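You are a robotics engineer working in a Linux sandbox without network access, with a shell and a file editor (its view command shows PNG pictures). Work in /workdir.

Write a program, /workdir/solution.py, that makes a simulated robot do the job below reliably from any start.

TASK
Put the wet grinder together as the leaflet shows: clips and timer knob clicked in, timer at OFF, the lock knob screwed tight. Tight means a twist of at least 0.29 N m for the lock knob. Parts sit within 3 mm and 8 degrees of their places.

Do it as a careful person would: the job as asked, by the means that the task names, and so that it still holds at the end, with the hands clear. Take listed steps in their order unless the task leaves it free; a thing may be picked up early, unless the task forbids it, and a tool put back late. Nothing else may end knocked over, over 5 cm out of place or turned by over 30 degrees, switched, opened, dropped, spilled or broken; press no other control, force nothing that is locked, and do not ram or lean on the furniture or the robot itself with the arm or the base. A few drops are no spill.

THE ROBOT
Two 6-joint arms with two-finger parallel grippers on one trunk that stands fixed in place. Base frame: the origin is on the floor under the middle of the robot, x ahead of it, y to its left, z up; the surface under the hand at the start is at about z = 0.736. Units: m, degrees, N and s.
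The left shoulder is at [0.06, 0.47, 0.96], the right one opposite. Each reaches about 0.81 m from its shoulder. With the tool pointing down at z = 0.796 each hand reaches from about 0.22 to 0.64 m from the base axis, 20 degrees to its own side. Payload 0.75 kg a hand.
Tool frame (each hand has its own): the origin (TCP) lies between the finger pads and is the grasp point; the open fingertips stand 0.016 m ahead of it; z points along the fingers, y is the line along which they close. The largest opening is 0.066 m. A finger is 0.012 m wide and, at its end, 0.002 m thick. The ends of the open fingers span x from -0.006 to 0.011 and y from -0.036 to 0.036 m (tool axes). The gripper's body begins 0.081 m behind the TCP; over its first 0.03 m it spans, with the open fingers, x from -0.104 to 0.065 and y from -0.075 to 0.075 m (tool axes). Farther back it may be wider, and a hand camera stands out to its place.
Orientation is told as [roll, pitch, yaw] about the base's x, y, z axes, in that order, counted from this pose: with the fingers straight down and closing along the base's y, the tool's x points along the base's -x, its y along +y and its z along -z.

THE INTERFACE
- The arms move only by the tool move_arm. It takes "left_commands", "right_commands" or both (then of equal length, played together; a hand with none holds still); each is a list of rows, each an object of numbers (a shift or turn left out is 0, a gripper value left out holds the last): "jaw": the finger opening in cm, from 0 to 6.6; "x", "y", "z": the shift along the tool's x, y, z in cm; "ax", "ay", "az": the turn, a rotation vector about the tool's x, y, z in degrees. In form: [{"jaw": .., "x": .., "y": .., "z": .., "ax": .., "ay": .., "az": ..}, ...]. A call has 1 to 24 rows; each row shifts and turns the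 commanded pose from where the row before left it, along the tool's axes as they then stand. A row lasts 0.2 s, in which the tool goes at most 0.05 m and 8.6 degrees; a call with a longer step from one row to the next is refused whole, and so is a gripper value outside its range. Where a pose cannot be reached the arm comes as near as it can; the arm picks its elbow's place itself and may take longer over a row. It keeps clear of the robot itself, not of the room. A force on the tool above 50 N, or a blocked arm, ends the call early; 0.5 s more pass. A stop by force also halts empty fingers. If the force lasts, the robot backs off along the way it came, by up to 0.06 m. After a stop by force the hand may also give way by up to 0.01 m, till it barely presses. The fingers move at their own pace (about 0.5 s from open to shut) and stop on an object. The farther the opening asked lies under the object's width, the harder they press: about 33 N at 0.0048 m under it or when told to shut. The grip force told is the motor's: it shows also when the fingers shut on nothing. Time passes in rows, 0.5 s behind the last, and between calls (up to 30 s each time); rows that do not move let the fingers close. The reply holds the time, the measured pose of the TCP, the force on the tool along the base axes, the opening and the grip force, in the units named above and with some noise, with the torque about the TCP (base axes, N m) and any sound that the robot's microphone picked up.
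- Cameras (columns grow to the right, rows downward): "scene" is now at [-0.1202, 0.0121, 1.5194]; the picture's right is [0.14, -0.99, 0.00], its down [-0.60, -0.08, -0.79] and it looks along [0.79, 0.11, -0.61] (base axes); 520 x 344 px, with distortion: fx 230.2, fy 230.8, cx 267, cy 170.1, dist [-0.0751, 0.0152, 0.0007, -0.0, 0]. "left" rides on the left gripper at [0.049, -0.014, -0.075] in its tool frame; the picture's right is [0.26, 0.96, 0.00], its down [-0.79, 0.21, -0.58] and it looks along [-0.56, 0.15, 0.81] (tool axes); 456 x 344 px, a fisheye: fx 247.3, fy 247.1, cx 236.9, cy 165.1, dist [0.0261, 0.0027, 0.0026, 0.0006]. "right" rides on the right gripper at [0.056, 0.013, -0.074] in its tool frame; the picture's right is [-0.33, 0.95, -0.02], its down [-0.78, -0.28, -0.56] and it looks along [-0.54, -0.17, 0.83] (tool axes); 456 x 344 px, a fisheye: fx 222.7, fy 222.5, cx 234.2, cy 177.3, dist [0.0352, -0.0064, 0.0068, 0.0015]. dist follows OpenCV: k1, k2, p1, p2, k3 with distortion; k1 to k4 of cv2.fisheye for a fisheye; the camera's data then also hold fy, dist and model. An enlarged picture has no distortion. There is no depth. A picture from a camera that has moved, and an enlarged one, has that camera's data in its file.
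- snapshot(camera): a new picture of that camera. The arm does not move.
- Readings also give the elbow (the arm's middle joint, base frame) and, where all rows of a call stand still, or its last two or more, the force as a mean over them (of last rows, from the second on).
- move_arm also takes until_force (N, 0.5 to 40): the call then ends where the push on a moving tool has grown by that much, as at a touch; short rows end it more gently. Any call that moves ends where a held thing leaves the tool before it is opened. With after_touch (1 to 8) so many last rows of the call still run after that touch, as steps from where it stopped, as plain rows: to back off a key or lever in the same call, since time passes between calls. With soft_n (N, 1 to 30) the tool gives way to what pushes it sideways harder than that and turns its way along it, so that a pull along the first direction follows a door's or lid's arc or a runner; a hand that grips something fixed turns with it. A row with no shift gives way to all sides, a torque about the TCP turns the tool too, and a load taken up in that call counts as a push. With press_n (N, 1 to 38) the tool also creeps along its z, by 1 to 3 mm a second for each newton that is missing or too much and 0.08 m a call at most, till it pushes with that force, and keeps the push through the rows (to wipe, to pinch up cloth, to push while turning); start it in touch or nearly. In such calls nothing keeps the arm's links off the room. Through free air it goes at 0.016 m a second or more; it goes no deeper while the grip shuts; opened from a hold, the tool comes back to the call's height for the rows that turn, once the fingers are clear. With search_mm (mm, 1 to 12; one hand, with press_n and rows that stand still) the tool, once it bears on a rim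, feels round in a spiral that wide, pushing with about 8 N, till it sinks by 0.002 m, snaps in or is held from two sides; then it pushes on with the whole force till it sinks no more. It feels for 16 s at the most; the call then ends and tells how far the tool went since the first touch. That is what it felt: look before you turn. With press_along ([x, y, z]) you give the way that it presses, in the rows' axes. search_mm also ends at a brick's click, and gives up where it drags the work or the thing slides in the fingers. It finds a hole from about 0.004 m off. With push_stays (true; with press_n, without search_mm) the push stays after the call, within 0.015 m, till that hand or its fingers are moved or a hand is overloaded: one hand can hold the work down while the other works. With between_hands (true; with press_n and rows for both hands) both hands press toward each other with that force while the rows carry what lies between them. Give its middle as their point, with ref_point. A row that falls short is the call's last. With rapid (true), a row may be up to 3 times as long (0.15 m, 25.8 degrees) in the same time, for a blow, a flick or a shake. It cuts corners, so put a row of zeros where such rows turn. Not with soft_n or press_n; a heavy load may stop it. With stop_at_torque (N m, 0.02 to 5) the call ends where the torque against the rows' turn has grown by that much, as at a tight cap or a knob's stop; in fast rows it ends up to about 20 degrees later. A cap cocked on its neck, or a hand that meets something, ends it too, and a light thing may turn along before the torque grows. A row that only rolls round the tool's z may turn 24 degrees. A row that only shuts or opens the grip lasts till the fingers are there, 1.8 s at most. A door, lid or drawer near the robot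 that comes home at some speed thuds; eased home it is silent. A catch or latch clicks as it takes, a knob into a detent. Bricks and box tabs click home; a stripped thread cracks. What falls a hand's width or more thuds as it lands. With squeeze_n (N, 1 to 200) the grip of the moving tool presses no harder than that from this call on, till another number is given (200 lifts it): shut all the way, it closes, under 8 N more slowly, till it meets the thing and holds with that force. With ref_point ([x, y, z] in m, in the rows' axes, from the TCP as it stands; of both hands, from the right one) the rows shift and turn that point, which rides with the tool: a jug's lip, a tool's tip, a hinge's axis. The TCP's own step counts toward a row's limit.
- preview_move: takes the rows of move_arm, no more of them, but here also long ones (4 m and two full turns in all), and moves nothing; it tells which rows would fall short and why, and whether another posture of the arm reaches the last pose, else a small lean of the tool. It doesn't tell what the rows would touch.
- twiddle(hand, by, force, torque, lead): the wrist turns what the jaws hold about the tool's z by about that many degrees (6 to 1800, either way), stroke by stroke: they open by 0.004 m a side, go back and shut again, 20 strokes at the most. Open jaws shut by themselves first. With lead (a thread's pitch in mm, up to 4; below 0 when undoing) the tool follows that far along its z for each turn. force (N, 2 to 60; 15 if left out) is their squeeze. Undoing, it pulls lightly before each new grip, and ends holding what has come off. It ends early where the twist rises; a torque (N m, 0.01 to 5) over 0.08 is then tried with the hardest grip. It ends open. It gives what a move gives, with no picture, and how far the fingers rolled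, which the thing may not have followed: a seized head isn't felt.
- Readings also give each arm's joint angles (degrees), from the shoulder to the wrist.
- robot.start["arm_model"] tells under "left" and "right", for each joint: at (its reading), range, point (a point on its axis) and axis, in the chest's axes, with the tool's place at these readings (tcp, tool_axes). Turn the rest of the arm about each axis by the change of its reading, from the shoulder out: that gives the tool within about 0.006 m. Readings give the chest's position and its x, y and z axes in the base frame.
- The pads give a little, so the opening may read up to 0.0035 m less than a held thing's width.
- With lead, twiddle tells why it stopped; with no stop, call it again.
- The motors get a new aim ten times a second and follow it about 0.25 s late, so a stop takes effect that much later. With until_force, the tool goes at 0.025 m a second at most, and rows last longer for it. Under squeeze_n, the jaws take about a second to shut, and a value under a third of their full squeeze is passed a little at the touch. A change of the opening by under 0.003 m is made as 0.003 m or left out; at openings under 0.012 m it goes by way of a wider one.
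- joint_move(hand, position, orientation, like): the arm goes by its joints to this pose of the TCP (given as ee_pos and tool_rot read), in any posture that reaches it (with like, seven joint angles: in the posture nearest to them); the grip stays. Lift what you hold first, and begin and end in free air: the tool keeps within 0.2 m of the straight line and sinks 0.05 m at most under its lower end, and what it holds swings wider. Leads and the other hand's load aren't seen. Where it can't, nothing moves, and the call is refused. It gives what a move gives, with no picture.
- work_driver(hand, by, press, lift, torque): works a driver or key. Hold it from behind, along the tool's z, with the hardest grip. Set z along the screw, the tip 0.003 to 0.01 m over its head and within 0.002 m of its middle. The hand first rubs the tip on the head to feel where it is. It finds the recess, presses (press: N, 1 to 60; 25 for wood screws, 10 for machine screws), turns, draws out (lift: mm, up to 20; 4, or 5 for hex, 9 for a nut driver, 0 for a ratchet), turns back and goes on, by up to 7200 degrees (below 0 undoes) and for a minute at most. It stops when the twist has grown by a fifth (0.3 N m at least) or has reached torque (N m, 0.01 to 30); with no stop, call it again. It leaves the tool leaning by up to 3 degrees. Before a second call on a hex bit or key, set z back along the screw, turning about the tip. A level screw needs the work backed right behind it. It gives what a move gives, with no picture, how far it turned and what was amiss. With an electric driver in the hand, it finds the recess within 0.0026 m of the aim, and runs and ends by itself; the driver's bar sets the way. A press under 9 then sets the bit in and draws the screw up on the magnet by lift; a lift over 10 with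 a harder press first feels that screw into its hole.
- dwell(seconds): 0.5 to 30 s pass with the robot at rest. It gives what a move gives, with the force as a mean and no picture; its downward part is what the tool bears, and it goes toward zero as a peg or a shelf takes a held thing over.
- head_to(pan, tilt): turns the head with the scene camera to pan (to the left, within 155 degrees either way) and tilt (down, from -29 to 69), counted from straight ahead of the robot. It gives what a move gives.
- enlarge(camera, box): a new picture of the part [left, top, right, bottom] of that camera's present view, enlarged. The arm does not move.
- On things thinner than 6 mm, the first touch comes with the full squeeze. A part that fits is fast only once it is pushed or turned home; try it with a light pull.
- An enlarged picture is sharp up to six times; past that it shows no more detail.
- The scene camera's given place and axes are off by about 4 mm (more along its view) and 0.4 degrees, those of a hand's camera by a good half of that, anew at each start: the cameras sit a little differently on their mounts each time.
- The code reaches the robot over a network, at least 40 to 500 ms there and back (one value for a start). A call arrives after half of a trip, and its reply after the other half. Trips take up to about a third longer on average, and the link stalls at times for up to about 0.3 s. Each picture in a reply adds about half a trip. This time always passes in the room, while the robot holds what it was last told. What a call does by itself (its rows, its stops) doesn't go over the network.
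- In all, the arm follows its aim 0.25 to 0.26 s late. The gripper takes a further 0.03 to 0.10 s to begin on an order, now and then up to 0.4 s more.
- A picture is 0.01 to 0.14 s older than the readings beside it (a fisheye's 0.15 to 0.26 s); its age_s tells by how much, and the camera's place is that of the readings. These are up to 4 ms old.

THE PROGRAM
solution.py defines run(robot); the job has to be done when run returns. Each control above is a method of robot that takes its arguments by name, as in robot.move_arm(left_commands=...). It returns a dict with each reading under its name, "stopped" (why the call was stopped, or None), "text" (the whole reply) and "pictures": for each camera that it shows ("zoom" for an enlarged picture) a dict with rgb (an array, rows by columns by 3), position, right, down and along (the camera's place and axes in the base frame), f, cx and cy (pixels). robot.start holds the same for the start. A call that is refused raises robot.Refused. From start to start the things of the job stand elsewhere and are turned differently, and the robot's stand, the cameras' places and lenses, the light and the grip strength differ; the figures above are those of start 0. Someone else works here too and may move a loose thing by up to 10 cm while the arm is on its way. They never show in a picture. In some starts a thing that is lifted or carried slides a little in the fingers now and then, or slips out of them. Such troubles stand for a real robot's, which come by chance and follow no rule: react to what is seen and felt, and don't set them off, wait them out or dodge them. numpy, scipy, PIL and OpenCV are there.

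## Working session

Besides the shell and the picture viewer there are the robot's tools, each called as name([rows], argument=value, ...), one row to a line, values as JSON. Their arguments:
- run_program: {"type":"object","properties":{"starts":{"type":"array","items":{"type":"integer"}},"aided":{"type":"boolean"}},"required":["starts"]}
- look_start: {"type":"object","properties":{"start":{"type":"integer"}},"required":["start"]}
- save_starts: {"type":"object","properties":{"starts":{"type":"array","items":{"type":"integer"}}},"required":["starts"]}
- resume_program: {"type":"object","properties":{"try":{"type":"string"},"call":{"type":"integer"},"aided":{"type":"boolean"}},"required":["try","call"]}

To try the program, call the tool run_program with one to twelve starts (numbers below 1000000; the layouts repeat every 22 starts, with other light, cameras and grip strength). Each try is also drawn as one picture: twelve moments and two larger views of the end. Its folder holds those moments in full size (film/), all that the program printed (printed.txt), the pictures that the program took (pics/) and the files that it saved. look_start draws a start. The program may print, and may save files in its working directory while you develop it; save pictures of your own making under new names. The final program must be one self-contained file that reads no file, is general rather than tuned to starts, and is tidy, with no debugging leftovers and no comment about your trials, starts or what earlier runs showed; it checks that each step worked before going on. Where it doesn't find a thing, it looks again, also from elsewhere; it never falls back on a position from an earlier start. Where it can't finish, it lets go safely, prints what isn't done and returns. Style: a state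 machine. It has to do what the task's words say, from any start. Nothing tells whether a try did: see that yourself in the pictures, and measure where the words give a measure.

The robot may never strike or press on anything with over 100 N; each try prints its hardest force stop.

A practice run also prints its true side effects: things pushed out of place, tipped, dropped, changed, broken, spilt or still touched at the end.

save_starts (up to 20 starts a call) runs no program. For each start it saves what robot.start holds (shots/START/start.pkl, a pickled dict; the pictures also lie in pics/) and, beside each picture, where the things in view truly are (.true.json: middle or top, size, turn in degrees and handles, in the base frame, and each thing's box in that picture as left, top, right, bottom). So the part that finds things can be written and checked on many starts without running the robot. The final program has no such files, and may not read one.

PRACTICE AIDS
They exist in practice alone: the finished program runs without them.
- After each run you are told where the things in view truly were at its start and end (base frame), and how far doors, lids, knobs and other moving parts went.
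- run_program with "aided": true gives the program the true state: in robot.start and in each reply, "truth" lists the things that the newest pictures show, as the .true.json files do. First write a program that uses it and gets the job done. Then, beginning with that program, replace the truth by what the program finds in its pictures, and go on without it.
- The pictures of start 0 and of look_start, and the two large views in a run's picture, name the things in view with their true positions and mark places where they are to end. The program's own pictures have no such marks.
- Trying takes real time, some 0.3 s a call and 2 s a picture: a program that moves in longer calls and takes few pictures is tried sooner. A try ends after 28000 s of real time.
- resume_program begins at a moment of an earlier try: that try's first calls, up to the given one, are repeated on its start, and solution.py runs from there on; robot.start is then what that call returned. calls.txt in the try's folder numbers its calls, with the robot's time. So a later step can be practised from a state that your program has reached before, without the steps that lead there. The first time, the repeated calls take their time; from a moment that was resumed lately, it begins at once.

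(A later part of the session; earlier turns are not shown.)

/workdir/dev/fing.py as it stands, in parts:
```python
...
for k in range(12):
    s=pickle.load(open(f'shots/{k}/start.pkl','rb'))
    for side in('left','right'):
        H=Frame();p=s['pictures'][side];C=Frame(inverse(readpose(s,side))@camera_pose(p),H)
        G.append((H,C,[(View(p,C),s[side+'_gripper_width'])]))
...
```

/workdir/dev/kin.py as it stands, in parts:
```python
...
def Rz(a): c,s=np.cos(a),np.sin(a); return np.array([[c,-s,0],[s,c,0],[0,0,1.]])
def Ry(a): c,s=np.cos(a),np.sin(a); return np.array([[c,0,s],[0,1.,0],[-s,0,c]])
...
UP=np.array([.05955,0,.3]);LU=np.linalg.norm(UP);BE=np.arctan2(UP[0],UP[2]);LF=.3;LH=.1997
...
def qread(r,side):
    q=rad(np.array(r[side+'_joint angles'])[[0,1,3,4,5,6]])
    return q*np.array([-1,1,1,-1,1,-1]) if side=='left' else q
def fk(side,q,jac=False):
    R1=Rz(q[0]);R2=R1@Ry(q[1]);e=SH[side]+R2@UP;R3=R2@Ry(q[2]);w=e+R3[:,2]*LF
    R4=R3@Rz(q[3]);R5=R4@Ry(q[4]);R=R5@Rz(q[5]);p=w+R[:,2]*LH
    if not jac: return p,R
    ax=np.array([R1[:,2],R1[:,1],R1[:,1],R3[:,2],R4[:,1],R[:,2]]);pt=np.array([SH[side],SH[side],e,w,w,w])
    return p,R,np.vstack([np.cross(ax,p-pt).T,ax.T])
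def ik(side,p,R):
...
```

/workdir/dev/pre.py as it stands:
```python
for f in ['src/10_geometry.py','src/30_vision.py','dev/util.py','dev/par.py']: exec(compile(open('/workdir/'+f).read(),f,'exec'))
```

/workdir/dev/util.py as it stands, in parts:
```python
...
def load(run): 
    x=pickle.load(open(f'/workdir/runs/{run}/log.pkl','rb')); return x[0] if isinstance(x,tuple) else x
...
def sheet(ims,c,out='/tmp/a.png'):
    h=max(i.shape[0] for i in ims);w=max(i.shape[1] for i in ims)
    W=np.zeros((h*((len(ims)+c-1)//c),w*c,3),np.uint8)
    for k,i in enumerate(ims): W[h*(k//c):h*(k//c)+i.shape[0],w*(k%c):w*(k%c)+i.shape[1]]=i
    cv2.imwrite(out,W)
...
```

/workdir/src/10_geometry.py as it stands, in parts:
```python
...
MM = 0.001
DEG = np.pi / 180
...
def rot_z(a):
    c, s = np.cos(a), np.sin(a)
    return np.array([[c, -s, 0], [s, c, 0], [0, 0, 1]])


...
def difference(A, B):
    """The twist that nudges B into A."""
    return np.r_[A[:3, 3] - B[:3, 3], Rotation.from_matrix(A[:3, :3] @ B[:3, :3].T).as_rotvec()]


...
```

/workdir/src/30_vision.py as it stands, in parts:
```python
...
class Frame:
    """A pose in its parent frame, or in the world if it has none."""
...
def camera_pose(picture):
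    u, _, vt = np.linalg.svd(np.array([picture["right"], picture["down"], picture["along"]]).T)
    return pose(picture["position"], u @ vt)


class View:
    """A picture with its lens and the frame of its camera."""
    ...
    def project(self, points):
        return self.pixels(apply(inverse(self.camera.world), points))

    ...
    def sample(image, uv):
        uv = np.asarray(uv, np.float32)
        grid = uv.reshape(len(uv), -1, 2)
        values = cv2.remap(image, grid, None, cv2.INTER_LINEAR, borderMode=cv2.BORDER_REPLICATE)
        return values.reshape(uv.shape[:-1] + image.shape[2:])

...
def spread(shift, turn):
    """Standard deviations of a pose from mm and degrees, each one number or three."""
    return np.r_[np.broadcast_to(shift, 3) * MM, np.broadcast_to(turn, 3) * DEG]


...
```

View /tmp/a.png

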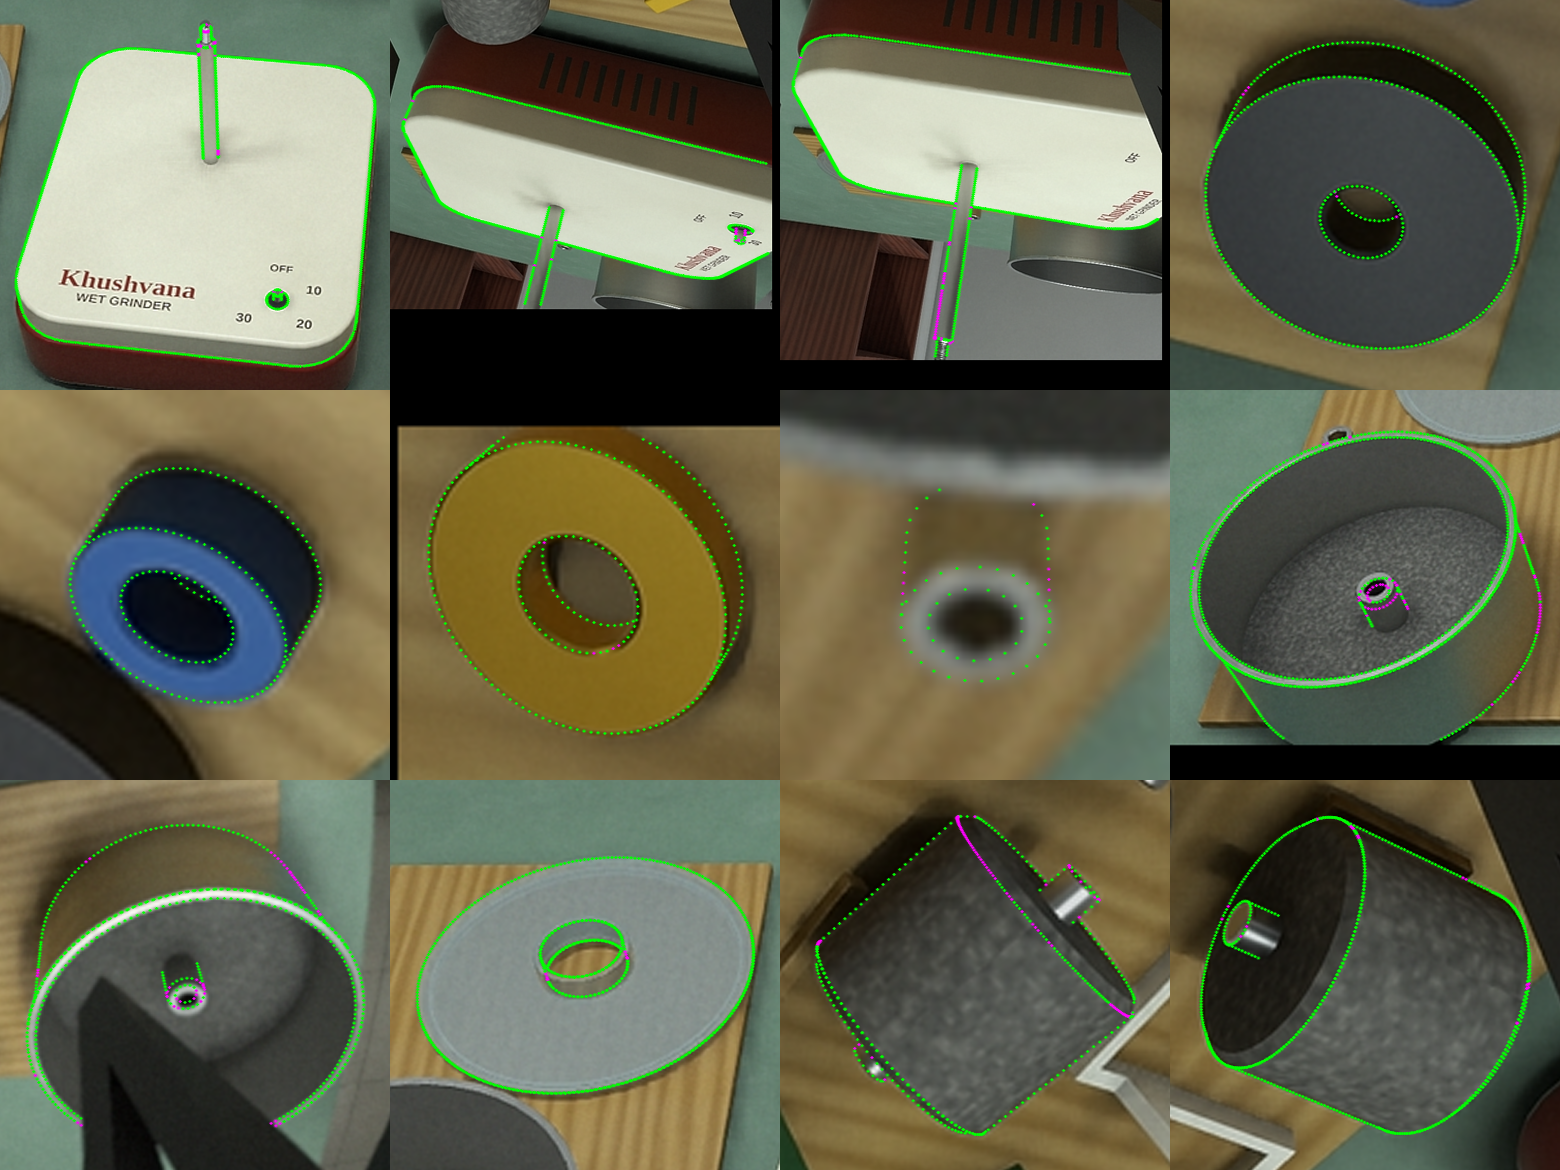

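View /tmp/b.png

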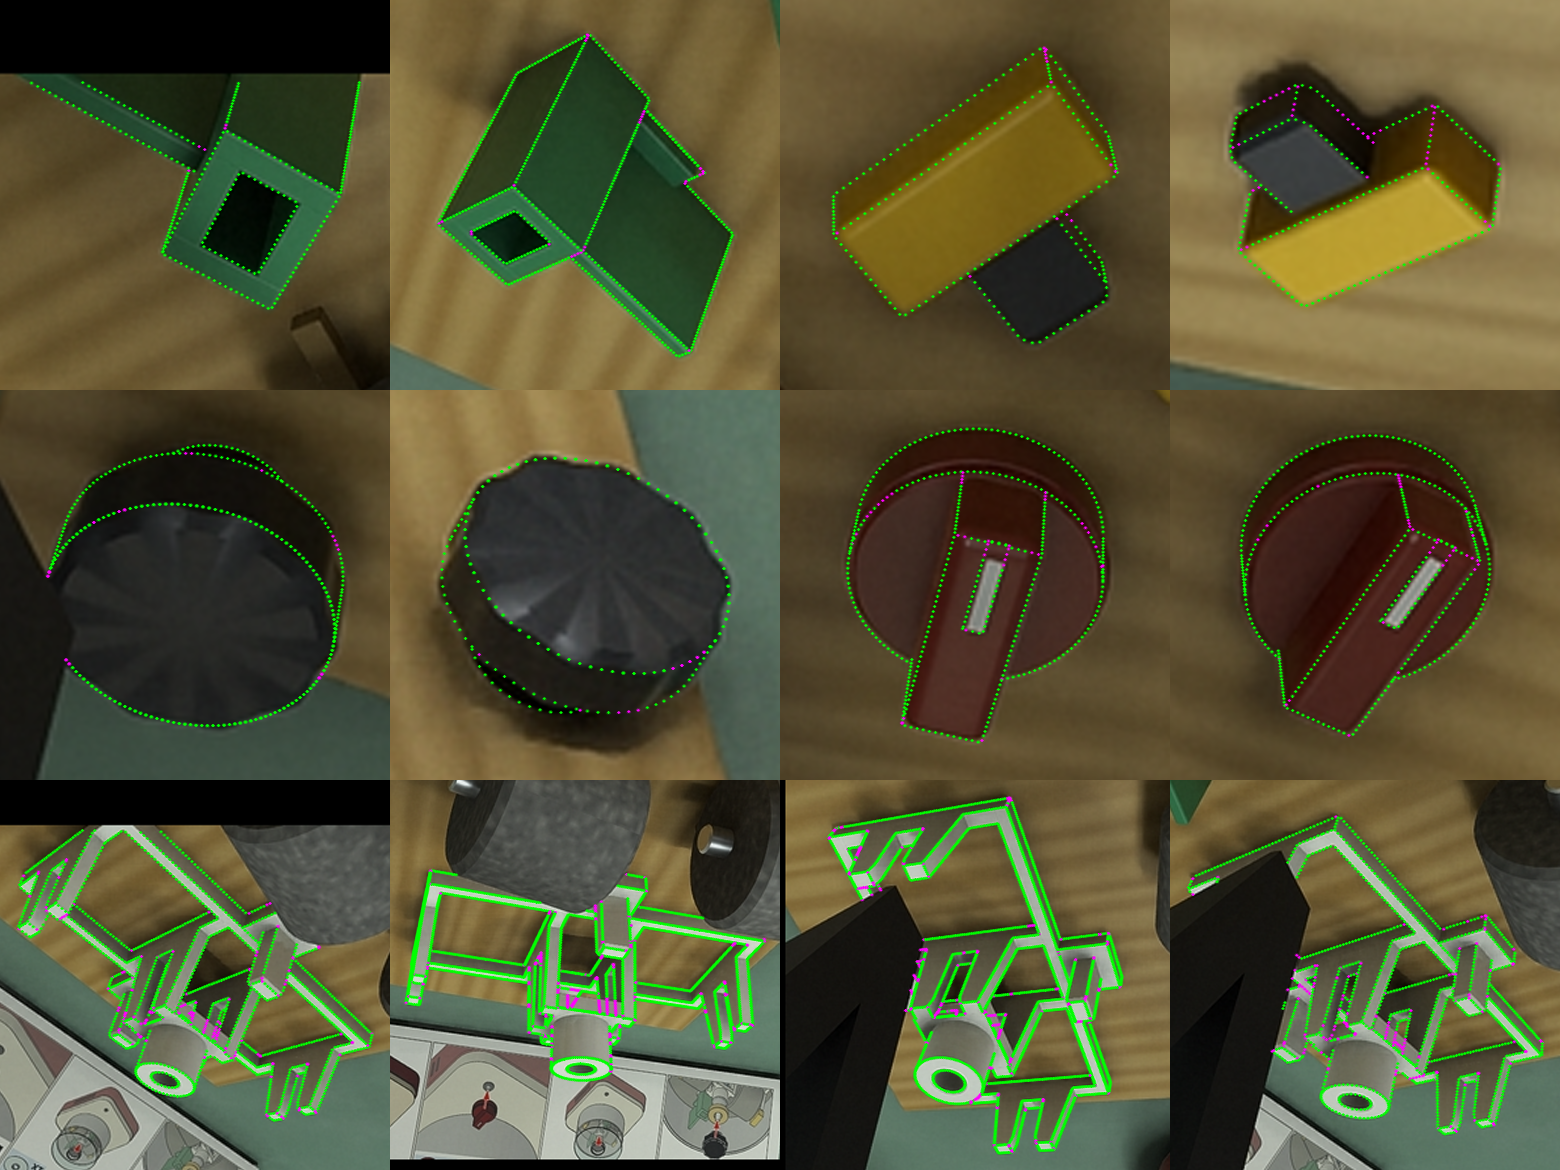

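```bash
cd /workdir && python - <<'E'
import json
P=json.load(open('dev/par2.json'))
P['drum'].update(th=46,lh=2,fl=10);P['cover'].update(nr=26.5,nb=23.4,z0=6.5,z1=9);P['cradle'].update(pz=38);P['wiper'].update(fh=2.5,fl=24);P['base'].update(dh=.5)
json.dump(P,open('dev/par.json','w'))
E
cat > dev/kmod.py <<'E'
exec(open('/workdir/dev/pre.py').read())
import importlib.util
sp=importlib.util.spec_from_file_location('K','dev/kin.py');K=importlib.util.module_from_spec(sp);sp.loader.exec_module(K)
cal=pickle.load(open('dev/cal11b.pkl','rb'))
def grav(side,q):
    # rough gravity torques
    def U(q):
        R1=K.Rz(q[0]);R2=R1@K.Ry(q[1]);e=R2@K.UP;R3=R2@K.Ry(q[2]);w=e+R3[:,2]*.3;R=R3@K.Rz(q[3])@K.Ry(q[4])@K.Rz(q[5])
        return 9.81*(.79*(R2@[.02,0,.21])[2]+.32*(e+R3[:,2]*.1)[2]+.41*(e+R3[:,2]*.25)[2]+.8*(w+R@[-.01,0,.09])[2])
    return np.array([(U(q+1e-4*e)-U(q))/1e-4 for e in np.eye(6)])
for side in('right','left'):
    C=[c for c in cal if c['side']==side]
    def feats(c,use):
        q=K.qread(c['read'],side);p,R,J=K.fk(side,q,True);Z=np.zeros((3,3));g=grav(side,q)
        F=dict(off=(J*DEG,2),toolp=(np.vstack([R,Z])*MM,3),toolr=(np.vstack([Z,R])*DEG,3),flex=((J*g)[:,1:]*DEG,1),wp=(np.vstack([np.eye(3),Z])*MM,2),wr=(np.vstack([Z,np.eye(3)])*DEG,2),
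           sin=(np.c_[J*np.sin(q),J*np.cos(q)]*DEG,.5))
        return np.hstack([F[u][0] for u in use]),np.concatenate([[F[u][1]]*F[u][0].shape[1] for u in use])
    for use in(['toolr'],['toolr','toolp'],['off'],['off','toolp','toolr'],['off','flex'],['off','toolp','toolr','flex'],['off','toolp','toolr','wp'],['toolp','toolr','wp','wr'],['off','toolp','toolr','wp','wr','flex'],['off','toolp','toolr','sin']):
        s=spread(.5,.15);X=np.vstack([feats(c,use)[0]/s[:,None] for c in C]);pr=feats(C[0],use)[1];y=np.concatenate([difference(c['T'],c['H0'])/s for c in C])
        A=X.T@X+np.diag(1/pr**2);x=np.linalg.solve(A,X.T@y);res=(y-X@x).reshape(-1,6)*s/spread(1,1)
        loo=[]
        for i in range(len(C)):
            Xi=X[6*i:6*i+6];yi=y[6*i:6*i+6];loo.append((yi-Xi@np.linalg.solve(A-Xi.T@Xi,X.T@y-Xi.T@yi))*s/spread(1,1))
        print(side,use,'\n  ',x.round(2),'\n   rms',np.sqrt((res**2).mean(0)).round(2),'loo',np.sqrt((np.array(loo)**2).mean(0)).round(2))
    for c in C:
        d=difference(c['T'],c['H0'])/spread(1,1);R=c['H0'][:3,:3];q=K.qread(c['read'],side)
        print(d.round(1),(R.T@d[:3]).round(1),(R.T@d[3:]).round(1),np.degrees(np.linalg.solve(K.fk(side,q,True)[2],d*spread(1,1))).round(1),np.degrees(q).round())
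E
python dev/kmod.py
```

```text
right ['toolr'] 
   [ 0.35 -0.15 -0.39] 
   rms [0.83 1.93 1.7  0.44 0.61 0.22] loo [0.83 1.93 1.7  0.46 0.63 0.23]
right ['toolr', 'toolp'] 
   [ 0.35 -0.15 -0.39  1.13  0.5  -1.7 ] 
   rms [0.72 1.36 0.71 0.44 0.61 0.22] loo [0.75 1.41 0.74 0.46 0.63 0.23]
right ['off'] 
   [ 0.32 -0.4   0.34 -0.82 -0.56  0.36] 
   rms [0.87 1.62 0.85 0.2  0.1  0.08] loo [0.9  1.68 0.88 0.2  0.1  0.09]
right ['off', 'toolp', 'toolr'] 
   [ 0.35 -0.05  0.17 -0.79 -0.63  0.11  1.34  0.12 -2.24  0.17 -0.07  0.25] 
   rms [0.52 0.82 0.56 0.11 0.07 0.06] loo [0.58 0.89 0.59 0.11 0.07 0.07]
right ['off', 'flex'] 
   [ 0.32 -0.76  1.51 -0.78 -0.63  0.38 -0.06  0.34 -0.89 -0.87  2.09] 
   rms [0.7  1.34 0.39 0.28 0.13 0.11] loo [0.74 1.39 0.43 0.28 0.14 0.12]
right ['off', 'toolp', 'toolr', 'flex'] 
   [ 0.35 -0.25  1.22 -0.8  -0.62  0.11  1.48  0.11 -2.02  0.17 -0.03  0.24 -0.03  0.3   0.21 -0.13 -0.13] 
   rms [0.46 0.72 0.3  0.13 0.1  0.06] loo [0.51 0.78 0.33 0.14 0.11 0.07]
right ['off', 'toolp', 'toolr', 'wp'] 
   [ 0.18  0.34 -0.06 -0.78 -0.78  0.05  1.26  0.14 -0.02  0.14 -0.09  0.12 -2.56 -0.04  3.66] 
   rms [0.41 0.49 0.48 0.09 0.06 0.06] loo [0.47 0.55 0.52 0.1  0.07 0.06]
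right ['toolp', 'toolr', 'wp', 'wr'] 
   [ 1.57  0.39 -1.7   0.06  0.06  0.37  0.56  0.71  0.26 -0.47 -0.85  0.54] 
   rms [0.67 1.12 0.71 0.15 0.11 0.17] loo [0.73 1.22 0.74 0.17 0.12 0.18]
right ['off', 'toolp', 'toolr', 'wp', 'wr', 'flex'] 
   [ 0.19  0.56  0.57 -0.66 -0.78  0.05  1.24  0.2  -0.01  0.12 -0.09  0.12 -2.77 -0.68  3.72 -0.1  -0.09  0.01  0.02  0.22  0.01 -0.38 -0.24] 
   rms [0.41 0.43 0.24 0.09 0.07 0.05] loo [0.48 0.48 0.28 0.1  0.08 0.05]
right ['off', 'toolp', 'toolr', 'sin'] 
   [ 0.45 -0.51 -0.01 -1.1  -0.55  0.11  1.12  0.19 -1.48  0.18 -0.05  0.25  0.29  0.54  0.09  0.12  0.08  0.04 -0.29  0.3  -0.33  0.3  -0.03 -0.04] 
   rms [0.39 0.54 0.3  0.12 0.1  0.08] loo [0.44 0.6  0.34 0.13 0.1  0.09]
[-0.2 -2.1  0.8 -0.6 -0.8  0.3] [ 1.9 -0.4 -1.1] [ 0.9  0.3 -0.4] [ 0.1 -0.5  0.6 -0.8 -0.8  0.1] [ 13.  17. 102.  10.  54. -65.]
[-0.7 -0.6  1.4 -0.5 -0.9  0.3] [ 0.8 -0.2 -1.5] [ 0.9 -0.5 -0.4] [ 0.4 -0.6  0.6 -1.  -0.6  0.5] [ 27.  11. 104.  -0.  60.  -9.]
[-1.6  3.5  2.3 -0.1 -0.7  0.5] [ 3.   1.8 -2.7] [-0.6 -0.3 -0.5] [ 0.8 -0.1 -0.2 -0.8  0.1  0.7] [ 54.   3. 114. -23.  52. 114.]
[-0.6  0.2  2.3 -0.6 -0.9  0.1] [ 0.3  0.5 -2.2] [ 0.8 -0.6 -0.2] [ 0.6 -0.5  0.1 -1.1 -0.1  0.8] [ 27.  -3. 109.   4.  68.  10.]
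[-1.3  0.1  1.2 -0.4 -0.9  0.4] [ 0.8  0.7 -1.4] [ 0.6 -0.6 -0.6] [ 0.5 -0.6  0.7 -1.1 -0.7  0.7] [ 28.  15. 111.  -2.  42.   4.]
[-1.1 -1.7  2.4 -0.6 -0.6  0.2] [ 1.  -0.5 -3. ] [ 0.8 -0.1 -0.5] [ 0.2 -0.8  0.2 -1.   0.1  0.5] [ 16. -14. 128.  14.  51. -26.]
[ 0.7 -1.3  0.9 -0.5 -0.7 -0.1] [ 1.2 -0.5 -1.1] [ 0.3  0.7 -0.4] [ 0.1 -0.3  0.4 -0.5 -0.7 -0.1] [  11.   28.   72.   26.   57. -119.]
[-1.5 -0.2  0.5 -0.7 -0.7  0.1] [ 1.4  0.1 -0.9] [ 0.6 -0.6 -0.5] [ 0.4 -0.5  0.7 -1.1 -0.9  0.7] [23. 26. 97. 26. 38.  3.]
[ 0.5 -1.8  1.2 -0.4 -0.9  0.2] [ 1.8 -0.6 -1.3] [ 0.9  0.4 -0.2] [ 0.  -0.5  0.6 -0.7 -0.8  0. ] [ 16.  25.  82.   1.  71. -73.]
[-0.2  2.6  2.1 -0.6 -0.8  0.1] [ 1.3  2.4 -2. ] [ 0.1 -1.  -0.2] [ 0.8  0.1 -0.4 -1.1  0.2  0.9] [39.  9. 91. -4. 71. 72.]
[-1.   3.6  2.  -0.3 -0.7  0.4] [ 3.   2.3 -1.9] [-0.5 -0.4 -0.6] [ 0.6 -0.1 -0.  -1.1 -0.1  0.7] [ 36.  31.  81. -22.  40. 103.]
[ 0.4  1.3  1.8 -0.2 -0.9  0. ] [-0.8 -1.9 -0.8] [ 0.4  0.7 -0.5] [ 0.4 -0.1 -0.2 -1.  -0.3  0.5] [ 48.   8.  91.  17.  55. -97.]
[ 0.5 -1.1  0.1 -0.4 -0.7 -0.1] [ 1.1 -0.2 -0.5] [ 0.5  0.6 -0.3] [ 0.1 -0.4  0.5 -0.5 -0.8  0. ] [  21.   28.   80.   28.   55. -102.]
[ 0.5 -0.5  1.  -0.5 -0.7 -0.1] [ 0.4 -0.5 -1.1] [ 0.1  0.9 -0.3] [ 0.3 -0.3  0.  -1.  -0.4  0.6] [  28.    2.  107.   29.   56. -118.]
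[ 0.8 -2.   1.8 -0.4 -0.7  0.2] [ 0.1 -2.1 -1.9] [ 0.6 -0.5 -0.2] [ 0.  -0.4  0.2 -0.6 -0.3 -0.2] [19.  5. 91.  1. 84. -4.]
[-1.2 -0.8  1.9 -0.3 -0.8  0.4] [ 0.3 -0.1 -2.3] [ 0.6 -0.3 -0.6] [ 0.1 -0.6  0.6 -0.9 -0.6  0.3] [ 21.   1. 123.   1.  25. -39.]
[-1.7  1.7  2.1 -0.4 -0.9  0.3] [ 1.5  1.8 -2.1] [ 0.1 -0.9 -0.5] [ 0.8 -0.4  0.3 -1.4 -0.3  1.2] [ 38.   2. 111.  -3.  47.  52.]
[-0.  -2.1  0.7 -0.5 -0.7  0.2] [ 1.8  0.2 -1.4] [ 0.4  0.5 -0.5] [-0.  -0.4  0.4 -0.7 -0.5 -0. ] [  17.   11.  112.   25.   42. -101.]
[-0.5  2.9  1.9 -0.4 -0.9  0. ] [ 0.1  3.1 -1.6] [ 0.4 -0.9 -0.2] [ 0.7  0.1 -0.5 -1.1  0.1  0.7] [48. 21. 69. -3. 80. 46.]
[-0.6 -1.   2.1 -0.8 -0.7 -0. ] [ 0.5 -0.2 -2.3] [ 1.  -0.2 -0.2] [ 0.4 -0.6  0.2 -1.1 -0.3  0.6] [ 15.   5.  96.  13.  70. -20.]
[-0.4  0.3  2.1 -0.6 -0.9  0.1] [ 0.2  0.5 -2. ] [ 0.8 -0.7 -0.2] [ 0.6 -0.4  0.1 -1.  -0.2  0.7] [ 28.   4. 101.   4.  72.  11.]
[-0.1  1.5  1.2 -0.5 -0.8  0.4] [ 1.3  0.5 -1.2] [-0.5 -0.7 -0.4] [ 0.6 -0.2  0.1 -1.  -0.3  0.7] [ 31.  19. 102.  -1.  58.  99.]
[-1.2  3.7  3.3 -0.2 -0.7  0.5] [ 3.   2.6 -3.1] [-0.6 -0.3 -0.5] [ 0.8 -0.  -0.4 -0.8  0.3  0.6] [ 49.  -6. 114. -26.  50. 119.]
[-0.8 -3.   0.3 -0.7 -0.4  0.1] [ 1.7  1.9 -1.9] [-0.2  0.7 -0.4] [-0.2 -0.5  0.3 -0.9 -0.2  0.2] [   6.   -7.  136.   42.   39. -151.]
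[-0.7  1.5  1.4 -0.4 -0.8  0.4] [ 1.5  0.4 -1.5] [-0.4 -0.8 -0.4] [ 0.7 -0.3  0.1 -0.9 -0.2  0.7] [ 36.   4. 113.  -4.  61.  93.]
[-0.3 -2.1 -0.1 -0.5 -0.7 -0. ] [ 1.8  0.5 -0.9] [ 0.5  0.6 -0.4] [ 0.1 -0.4  0.6 -0.6 -0.7  0. ] [  19.   15.  104.   33.   47. -100.]
[-0.1 -0.8  1.1 -0.1 -0.9  0.3] [ 0.6  0.3 -1.2] [ 0.8  0.4 -0.4] [ 0.3 -0.6  0.5 -0.7 -0.6  0.3] [ 38.   5. 115.   6.  55. -78.]
[-1.  -0.8  1.5 -0.4 -0.9  0.3] [ 0.8 -0.1 -1.8] [ 0.8 -0.4 -0.5] [ 0.3 -0.6  0.7 -1.  -0.7  0.5] [ 22.   5. 113.  -1.  45. -20.]
[ 0.4  3.2  2.6 -0.3 -0.9  0.1] [ 1.6  3.  -2.4] [-0.4 -0.8 -0.2] [ 0.5  0.3 -0.9 -0.9  0.2  0.4] [ 41.  36.  50. -10.  82.  88.]
[ 0.  -0.7  1.4 -0.4 -0.8 -0. ] [ 0.  -0.4 -1.5] [ 0.6  0.5 -0.4] [ 0.3 -0.4  0.2 -1.  -0.4  0.5] [ 30.   7.  99.  21.  52. -75.]
left ['toolr'] 
   [-0.37 -0.74  3.57] 
   rms [1.87 2.11 2.51 0.69 0.64 0.33] loo [1.87 2.11 2.51 0.74 0.69 0.36]
left ['toolr', 'toolp'] 
   [-0.37 -0.74  3.57  0.8  -0.39 -2.79] 
   rms [1.39 1.78 0.71 0.69 0.64 0.33] loo [1.5  1.92 0.77 0.74 0.69 0.36]
left ['off'] 
   [-0.11 -0.96  1.08  0.08 -1.25  3.43] 
   rms [1.65 1.74 1.03 0.3  0.24 0.2 ] loo [1.76 1.85 1.09 0.31 0.26 0.22]
left ['off', 'toolp', 'toolr'] 
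   [-0.11 -0.72  0.79  0.01 -1.09  1.06  1.27 -0.13 -0.61 -0.23 -0.19  2.4 ] 
   rms [1.48 1.55 0.9  0.25 0.2  0.2 ] loo [1.68 1.81 0.97 0.28 0.23 0.22]
left ['off', 'flex'] 
   [-0.12 -1.41  0.65  0.08 -1.24  3.42 -0.06 -0.14 -0.39  0.35  0.01] 
   rms [1.61 1.71 0.58 0.33 0.24 0.2 ] loo [1.79 1.83 0.64 0.35 0.25 0.22]
left ['off', 'toolp', 'toolr', 'flex'] 
   [-0.1  -1.2   0.77  0.   -1.08  1.07  1.15 -0.15 -0.19 -0.23 -0.18  2.4  -0.05 -0.03 -0.27  0.12 -0.04] 
   rms [1.47 1.55 0.54 0.24 0.22 0.21] loo [1.71 1.86 0.62 0.27 0.24 0.23]
left ['off', 'toolp', 'toolr', 'wp'] 
   [-0.23 -0.09  0.14  0.04 -1.18  1.03  1.38 -0.09 -0.29 -0.22 -0.13  2.31 -2.53  2.77  1.83] 
   rms [1.04 1.43 0.5  0.23 0.2  0.2 ] loo [1.28 1.72 0.57 0.26 0.22 0.22]
left ['toolp', 'toolr', 'wp', 'wr'] 
   [ 0.66 -0.01 -3.11 -0.17 -0.3   3.96 -0.59 -0.34 -0.4  -0.48 -0.76  0.44] 
   rms [1.32 1.74 0.71 0.46 0.23 0.32] loo [1.52 2.05 0.76 0.58 0.27 0.37]
left ['off', 'toolp', 'toolr', 'wp', 'wr', 'flex'] 
   [-0.17 -0.33  0.72 -0.09 -1.22  0.95  1.32 -0.13  0.3  -0.24 -0.13  2.13 -2.82  2.81  1.11  0.26  0.08 -0.33 -0.02  0.16 -0.31 -0.05 -0.02] 
   rms [1.02 1.41 0.44 0.21 0.2  0.21] loo [1.33 1.76 0.53 0.27 0.25 0.23]
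left ['off', 'toolp', 'toolr', 'sin'] 
   [-0.59 -1.    1.12  0.49 -1.07  1.08  1.47 -0.14  0.13 -0.24 -0.17  2.44  0.12  0.06 -0.33 -0.21 -0.05 -0.09  0.68  0.13  0.21 -0.48  0.1  -0.12] 
   rms [0.96 1.46 0.52 0.24 0.23 0.21] loo [1.19 1.83 0.62 0.27 0.25 0.25]
[-0.2  5.   2.1  1.6 -2.5 -2.4] [ 3.8  0.3 -3.8] [-1.   0.5  3.7] [ 0.5 -0.8  0.9 -0.6 -1.   4.6] [-10.   6. 121. -41.  31. 124.]
[-1.4  2.4  3.1  1.6 -2.4 -2.4] [-0.1  0.9 -4. ] [-0.3 -1.2  3.6] [-0.2 -1.1  0.9  0.9 -1.   2.6] [-16.   1. 122. -31.  34.  -2.]
[-0.7  0.5  2.1 -0.3 -1.3 -3.7] [ 0.5  0.5 -2.2] [ 0.7 -0.9  3.7] [ 0.  -1.5  2.4  0.  -2.   3.8] [-24.  40.  48.  -2.  89. -40.]
[-0.   2.4  2.8  0.1 -2.  -3.4] [ 1.7  0.6 -3.2] [-1.1 -0.6  3.7] [ 0.3 -1.   1.2 -0.2 -1.3  4.1] [-22.  13.  81.  -9.  71.  66.]
[-1.9  0.2  1.6  0.9 -0.2 -3.7] [ 1.1  0.  -2.3] [ 0.3 -1.3  3.5] [ 0.1 -1.2  1.2  0.1 -1.5  3.5] [-32.  -3. 119.  34.  49. -16.]
[-1.7 -0.5  3.2 -0.9 -1.7 -3.2] [-1.8 -0.8 -3. ] [-1.1 -0.8  3.5] [-0.2 -1.3  1.8 -0.1 -1.9  3.4] [-54.  29.  61.  -6.  74.  60.]
[-3.9 -0.2  2.3 -0.3 -1.5 -3.5] [ 0.2 -3.4 -3. ] [-1.  -1.2  3.5] [-0.5 -4.2  7.7  0.4 -4.9  2.7] [-54.  45.  29.   6.  96.  26.]
[-1.8 -0.5  2.6 -0.  -0.6 -3.8] [ 1.4 -0.2 -2.8] [ 0.7 -0.7  3.7] [-0.2 -1.   0.9  0.1 -0.9  3.5] [-36.  14.  93.   7.  69. -48.]
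[-1.4 -1.6  2.6 -0.1 -0.6 -3.8] [ 1.8  0.1 -2.8] [0.9 0.2 3.7] [-0.2 -0.7  0.7  0.  -0.9  3.5] [ -40.   23.   72.    6.   81. -101.]
[-4.1 -4.7  1.   0.8 -1.7 -2.9] [ 4.1 -4.6 -1.3] [-0.6 -1.8  2.9] [-1.3 -1.5  2.1  1.2 -2.   1.5] [-19.  17.  76.   2.  85. -20.]
[ 0.8  0.3  3.4 -0.1 -1.4 -3.4] [-0.5  1.1 -3.3] [-0.7 -0.7  3.6] [ 0.1 -0.6  0.3 -0.  -0.7  3.7] [-31.  15.  80.  -4.  75.  46.]
[-0.6 -0.3  2.3 -1.1 -0.9 -3.6] [-0.7 -0.3 -2.3] [-1.3 -0.3  3.6] [-0.  -1.9  2.9 -0.1 -2.4  3.6] [-47.  40.  37.  -1. 103.  82.]
[-0.8  0.5  3.1 -0.7 -2.4 -2.9] [-1.  -0.5 -3. ] [-1.1 -0.6  3.6] [-0.1 -1.2  1.7 -0.1 -1.7  3.7] [-44.  28.  63. -17.  71.  65.]
[-1.   0.6  2.1  0.1 -1.1 -3.7] [ 0.7  0.7 -2.2] [ 0.5 -1.1  3.6] [-0.1 -1.   1.   0.2 -1.2  3.5] [-22.   7. 108.   4.  59. -33.]
```

```bash
cd /workdir && cat > /tmp/t2.py <<'E'
exec(open('/workdir/dev/pre.py').read())
ims=[]
for k in range(12):
    s=pickle.load(open(f'shots/{k}/start.pkl','rb'));p=s['pictures']['scene'];v=View(p,Frame(camera_pose(p)))
    T={}
    for c in('left','right','scene'):
        for t in json.load(open(f'shots/{k}/pics/000_{c}.true.json'))['things']: T[(t['name'],tuple(np.round(t['centre'],2)))]=t
    T=list(T.values());b=[t for t in T if 'base' in t['name']][0];z=b['foot_top_z'][0]
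    st=.0025;X,Y=np.meshgrid(np.arange(.9,.15,-st),np.arange(.6,-.6,-st),indexing='ij')
    im=cv2.cvtColor(v.sample(v.rgb,v.project(np.dstack([X,Y,X*0+z]))).astype(np.uint8),cv2.COLOR_RGB2BGR)
    px=lambda x,y:(int((.6-y)/st),int((.9-x)/st))
    for t in T:
        R=rot_z(t['yaw']*DEG)[:2,:2];c=np.array(t['centre'][:2]);h=np.array(t['size'][:2])/2
        cv2.polylines(im,[np.array([px(*(c+R@(h*e))) for e in[(1,1),(1,-1),(-1,-1),(-1,1)]])],True,(0,255,255),1)
    for sy in(.47,-.47): cv2.circle(im,px(.06,sy),int(.6/st),(255,0,255),1)
    cv2.putText(im,str(k),(5,20),0,.7,(0,0,255),2);ims.append(im)
sheet(ims,3)
E
python /tmp/t2.py
```

```text
(no output)
```

View /tmp/a.png

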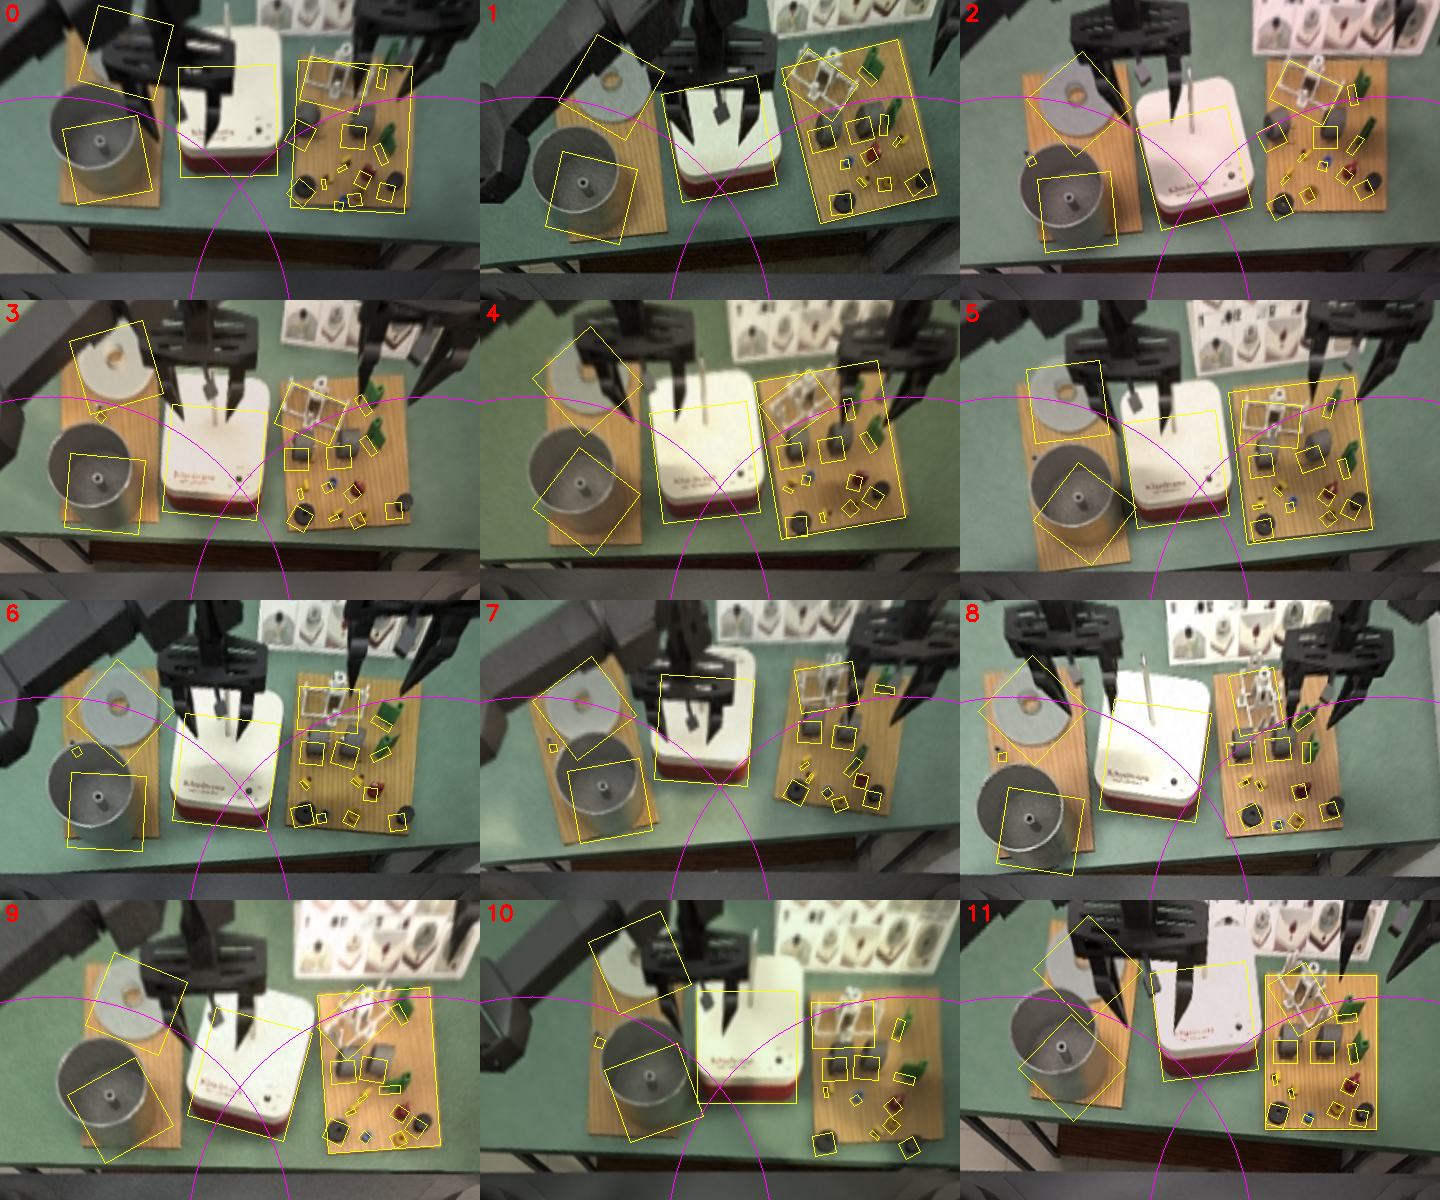

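```bash
cd /workdir && cat > dev/lag.py <<'E'
import sys;sys.path.insert(0,'dev')
from kin import *
np.set_printoptions(suppress=True,linewidth=200,precision=2)
def lev(side,q):
    R1=Rz(q[0]);R2=R1@Ry(q[1]);e=R2@UP;R3=R2@Ry(q[2]);R4=R3@Rz(q[3]);R=R4@Ry(q[4])@Rz(q[5]);g=np.array([0,0,-1.])
    ax=np.array([R1[:,2],R1[:,1],R1[:,1],R3[:,2],R4[:,1],R[:,2]])
    m=np.array([ax@np.cross(v,g) for v in(e/LU,R3[:,2],R[:,2],R[:,0])]).T
    m[2:,0]=0;m[3:,1]=0
    return m
for run in['011_start6','006_start0','007_start0','008_start0','009_start1']:
    x=pickle.load(open(f'runs/{run}/log.pkl','rb'))
    if not isinstance(x,tuple): continue
    for side in('right','left'):
        M=[m for m in x[1] if m['side']==side];D=[]
        for a,b in zip(M,M[1:]):
            qc=ik(side,b['cp'],b['cR']);q=qread(b['r'],side);q0=qread(a['r'],side)
            if qc is None or b['r']['stopped']: continue
            D.append((deg(q-qc),deg(q-q0),lev(side,q)))
        if len(D)<15: continue
        E,V,Lv=[np.array(z) for z in zip(*D)];print(run,side,len(D))
        tau=Lv@np.array([6.1,3.7,.7,-.08])
        for j in range(6):
            k=np.abs(V[:,j])>.7
            if k.sum()<8: continue
            s=np.sign(V[k,j]);t=tau[k,j];X=np.c_[s*0+1,t,-s,-s*abs(t),-np.clip(V[k,j],-20,20)/20]
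            c=np.linalg.solve(X.T@X+1e-2*np.eye(5),X.T@E[k,j]);r=E[k,j]-X@c
            print('  q',j+1,k.sum(),c,'rms %.2f'%r.std(),'tau %.1f..%.1f'%(t.min(),t.max()),'lo %.2f hi %.2f'%(np.median(E[k,j][s>0]),np.median(E[k,j][s<0])))
E
python dev/lag.py
```

```text
011_start6 right 126
  q 1 76 [-0.06  0.    0.11  0.   -0.04] rms 0.27 tau 0.0..0.0 lo -0.18 hi 0.06
  q 2 97 [-0.91  0.22  0.72  0.1   0.04] rms 0.31 tau 1.0..8.2 lo -0.95 hi 1.21
  q 3 90 [ 0.14  0.08 -1.85  0.61  0.16] rms 0.45 tau 3.1..4.0 lo -0.02 hi 1.01
  q 4 89 [0.16 0.49 0.09 0.39 0.09] rms 0.25 tau -0.4..0.3 lo -0.10 hi 0.28
  q 5 111 [0.33 0.3  0.26 0.19 0.05] rms 0.31 tau -0.0..0.4 lo 0.07 hi 0.78
  q 6 88 [-0.23 -1.16  0.18  2.36  0.13] rms 0.33 tau -0.0..0.0 lo -0.47 hi 0.06
011_start6 left 62
  q 1 36 [ 0.04  0.    0.13  0.   -0.11] rms 0.23 tau 0.0..0.0 lo -0.04 hi 0.14
  q 2 47 [-0.98  0.22  0.88  0.05  0.1 ] rms 0.33 tau 1.1..8.8 lo -0.82 hi 1.30
  q 3 47 [-5.28  1.32 -7.67  2.06  0.66] rms 0.63 tau 3.4..4.0 lo -0.77 hi 0.45
  q 4 35 [-0.15  1.04  0.07  0.58  0.32] rms 0.30 tau -0.3..0.3 lo -0.29 hi 0.11
  q 5 49 [ 0.99 -0.61  0.11  0.34  0.28] rms 0.44 tau 0.0..0.3 lo 0.69 hi 1.25
  q 6 48 [ 0.01  2.44  0.08 -0.08  0.34] rms 0.40 tau -0.0..0.0 lo -0.16 hi 0.40
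006_start0 right 60
  q 4 9 [-0.17  0.41  0.1  -0.53  0.86] rms 0.22 tau -0.0..0.0 lo -0.25 hi 0.07
007_start0 right 51
  q 3 15 [ 1.37 -0.31  1.18  0.06 -5.3 ] rms 0.43 tau 4.0..4.0 lo -0.59 hi 0.82
  q 5 14 [ 0.24  1.21  1.95 -1.59 -4.42] rms 0.40 tau 0.3..0.4 lo 0.28 hi 1.06
008_start0 right 21
  q 3 14 [ 0.12  0.12  0.04  0.28 -4.48] rms 0.27 tau 4.0..4.0 lo 0.16 hi 1.12
  q 5 13 [ 0.11 -0.03  0.71  0.38 -2.47] rms 0.19 tau 0.3..0.4 lo -0.22 hi 0.26
009_start1 right 172
  q 2 13 [-0.46  0.16 -0.09  0.17 -0.27] rms 0.08 tau 7.0..7.7 lo -0.43 hi 1.77
  q 3 17 [ 0.45  0.   -0.27  0.2  -0.03] rms 0.22 tau 3.9..4.0 lo -0.06 hi 1.04
  q 4 9 [-0.18 -0.21 -0.09 -0.2   0.42] rms 0.23 tau -0.0..0.0 lo -0.09 hi -0.27
  q 5 12 [-0.27  1.9   0.29 -0.79  0.09] rms 0.24 tau 0.3..0.4 lo 0.39 hi 0.34
  q 6 11 [-0.03 -0.23  0.07  0.06  0.37] rms 0.18 tau -0.0..0.0 lo -0.22 hi 0.03
```

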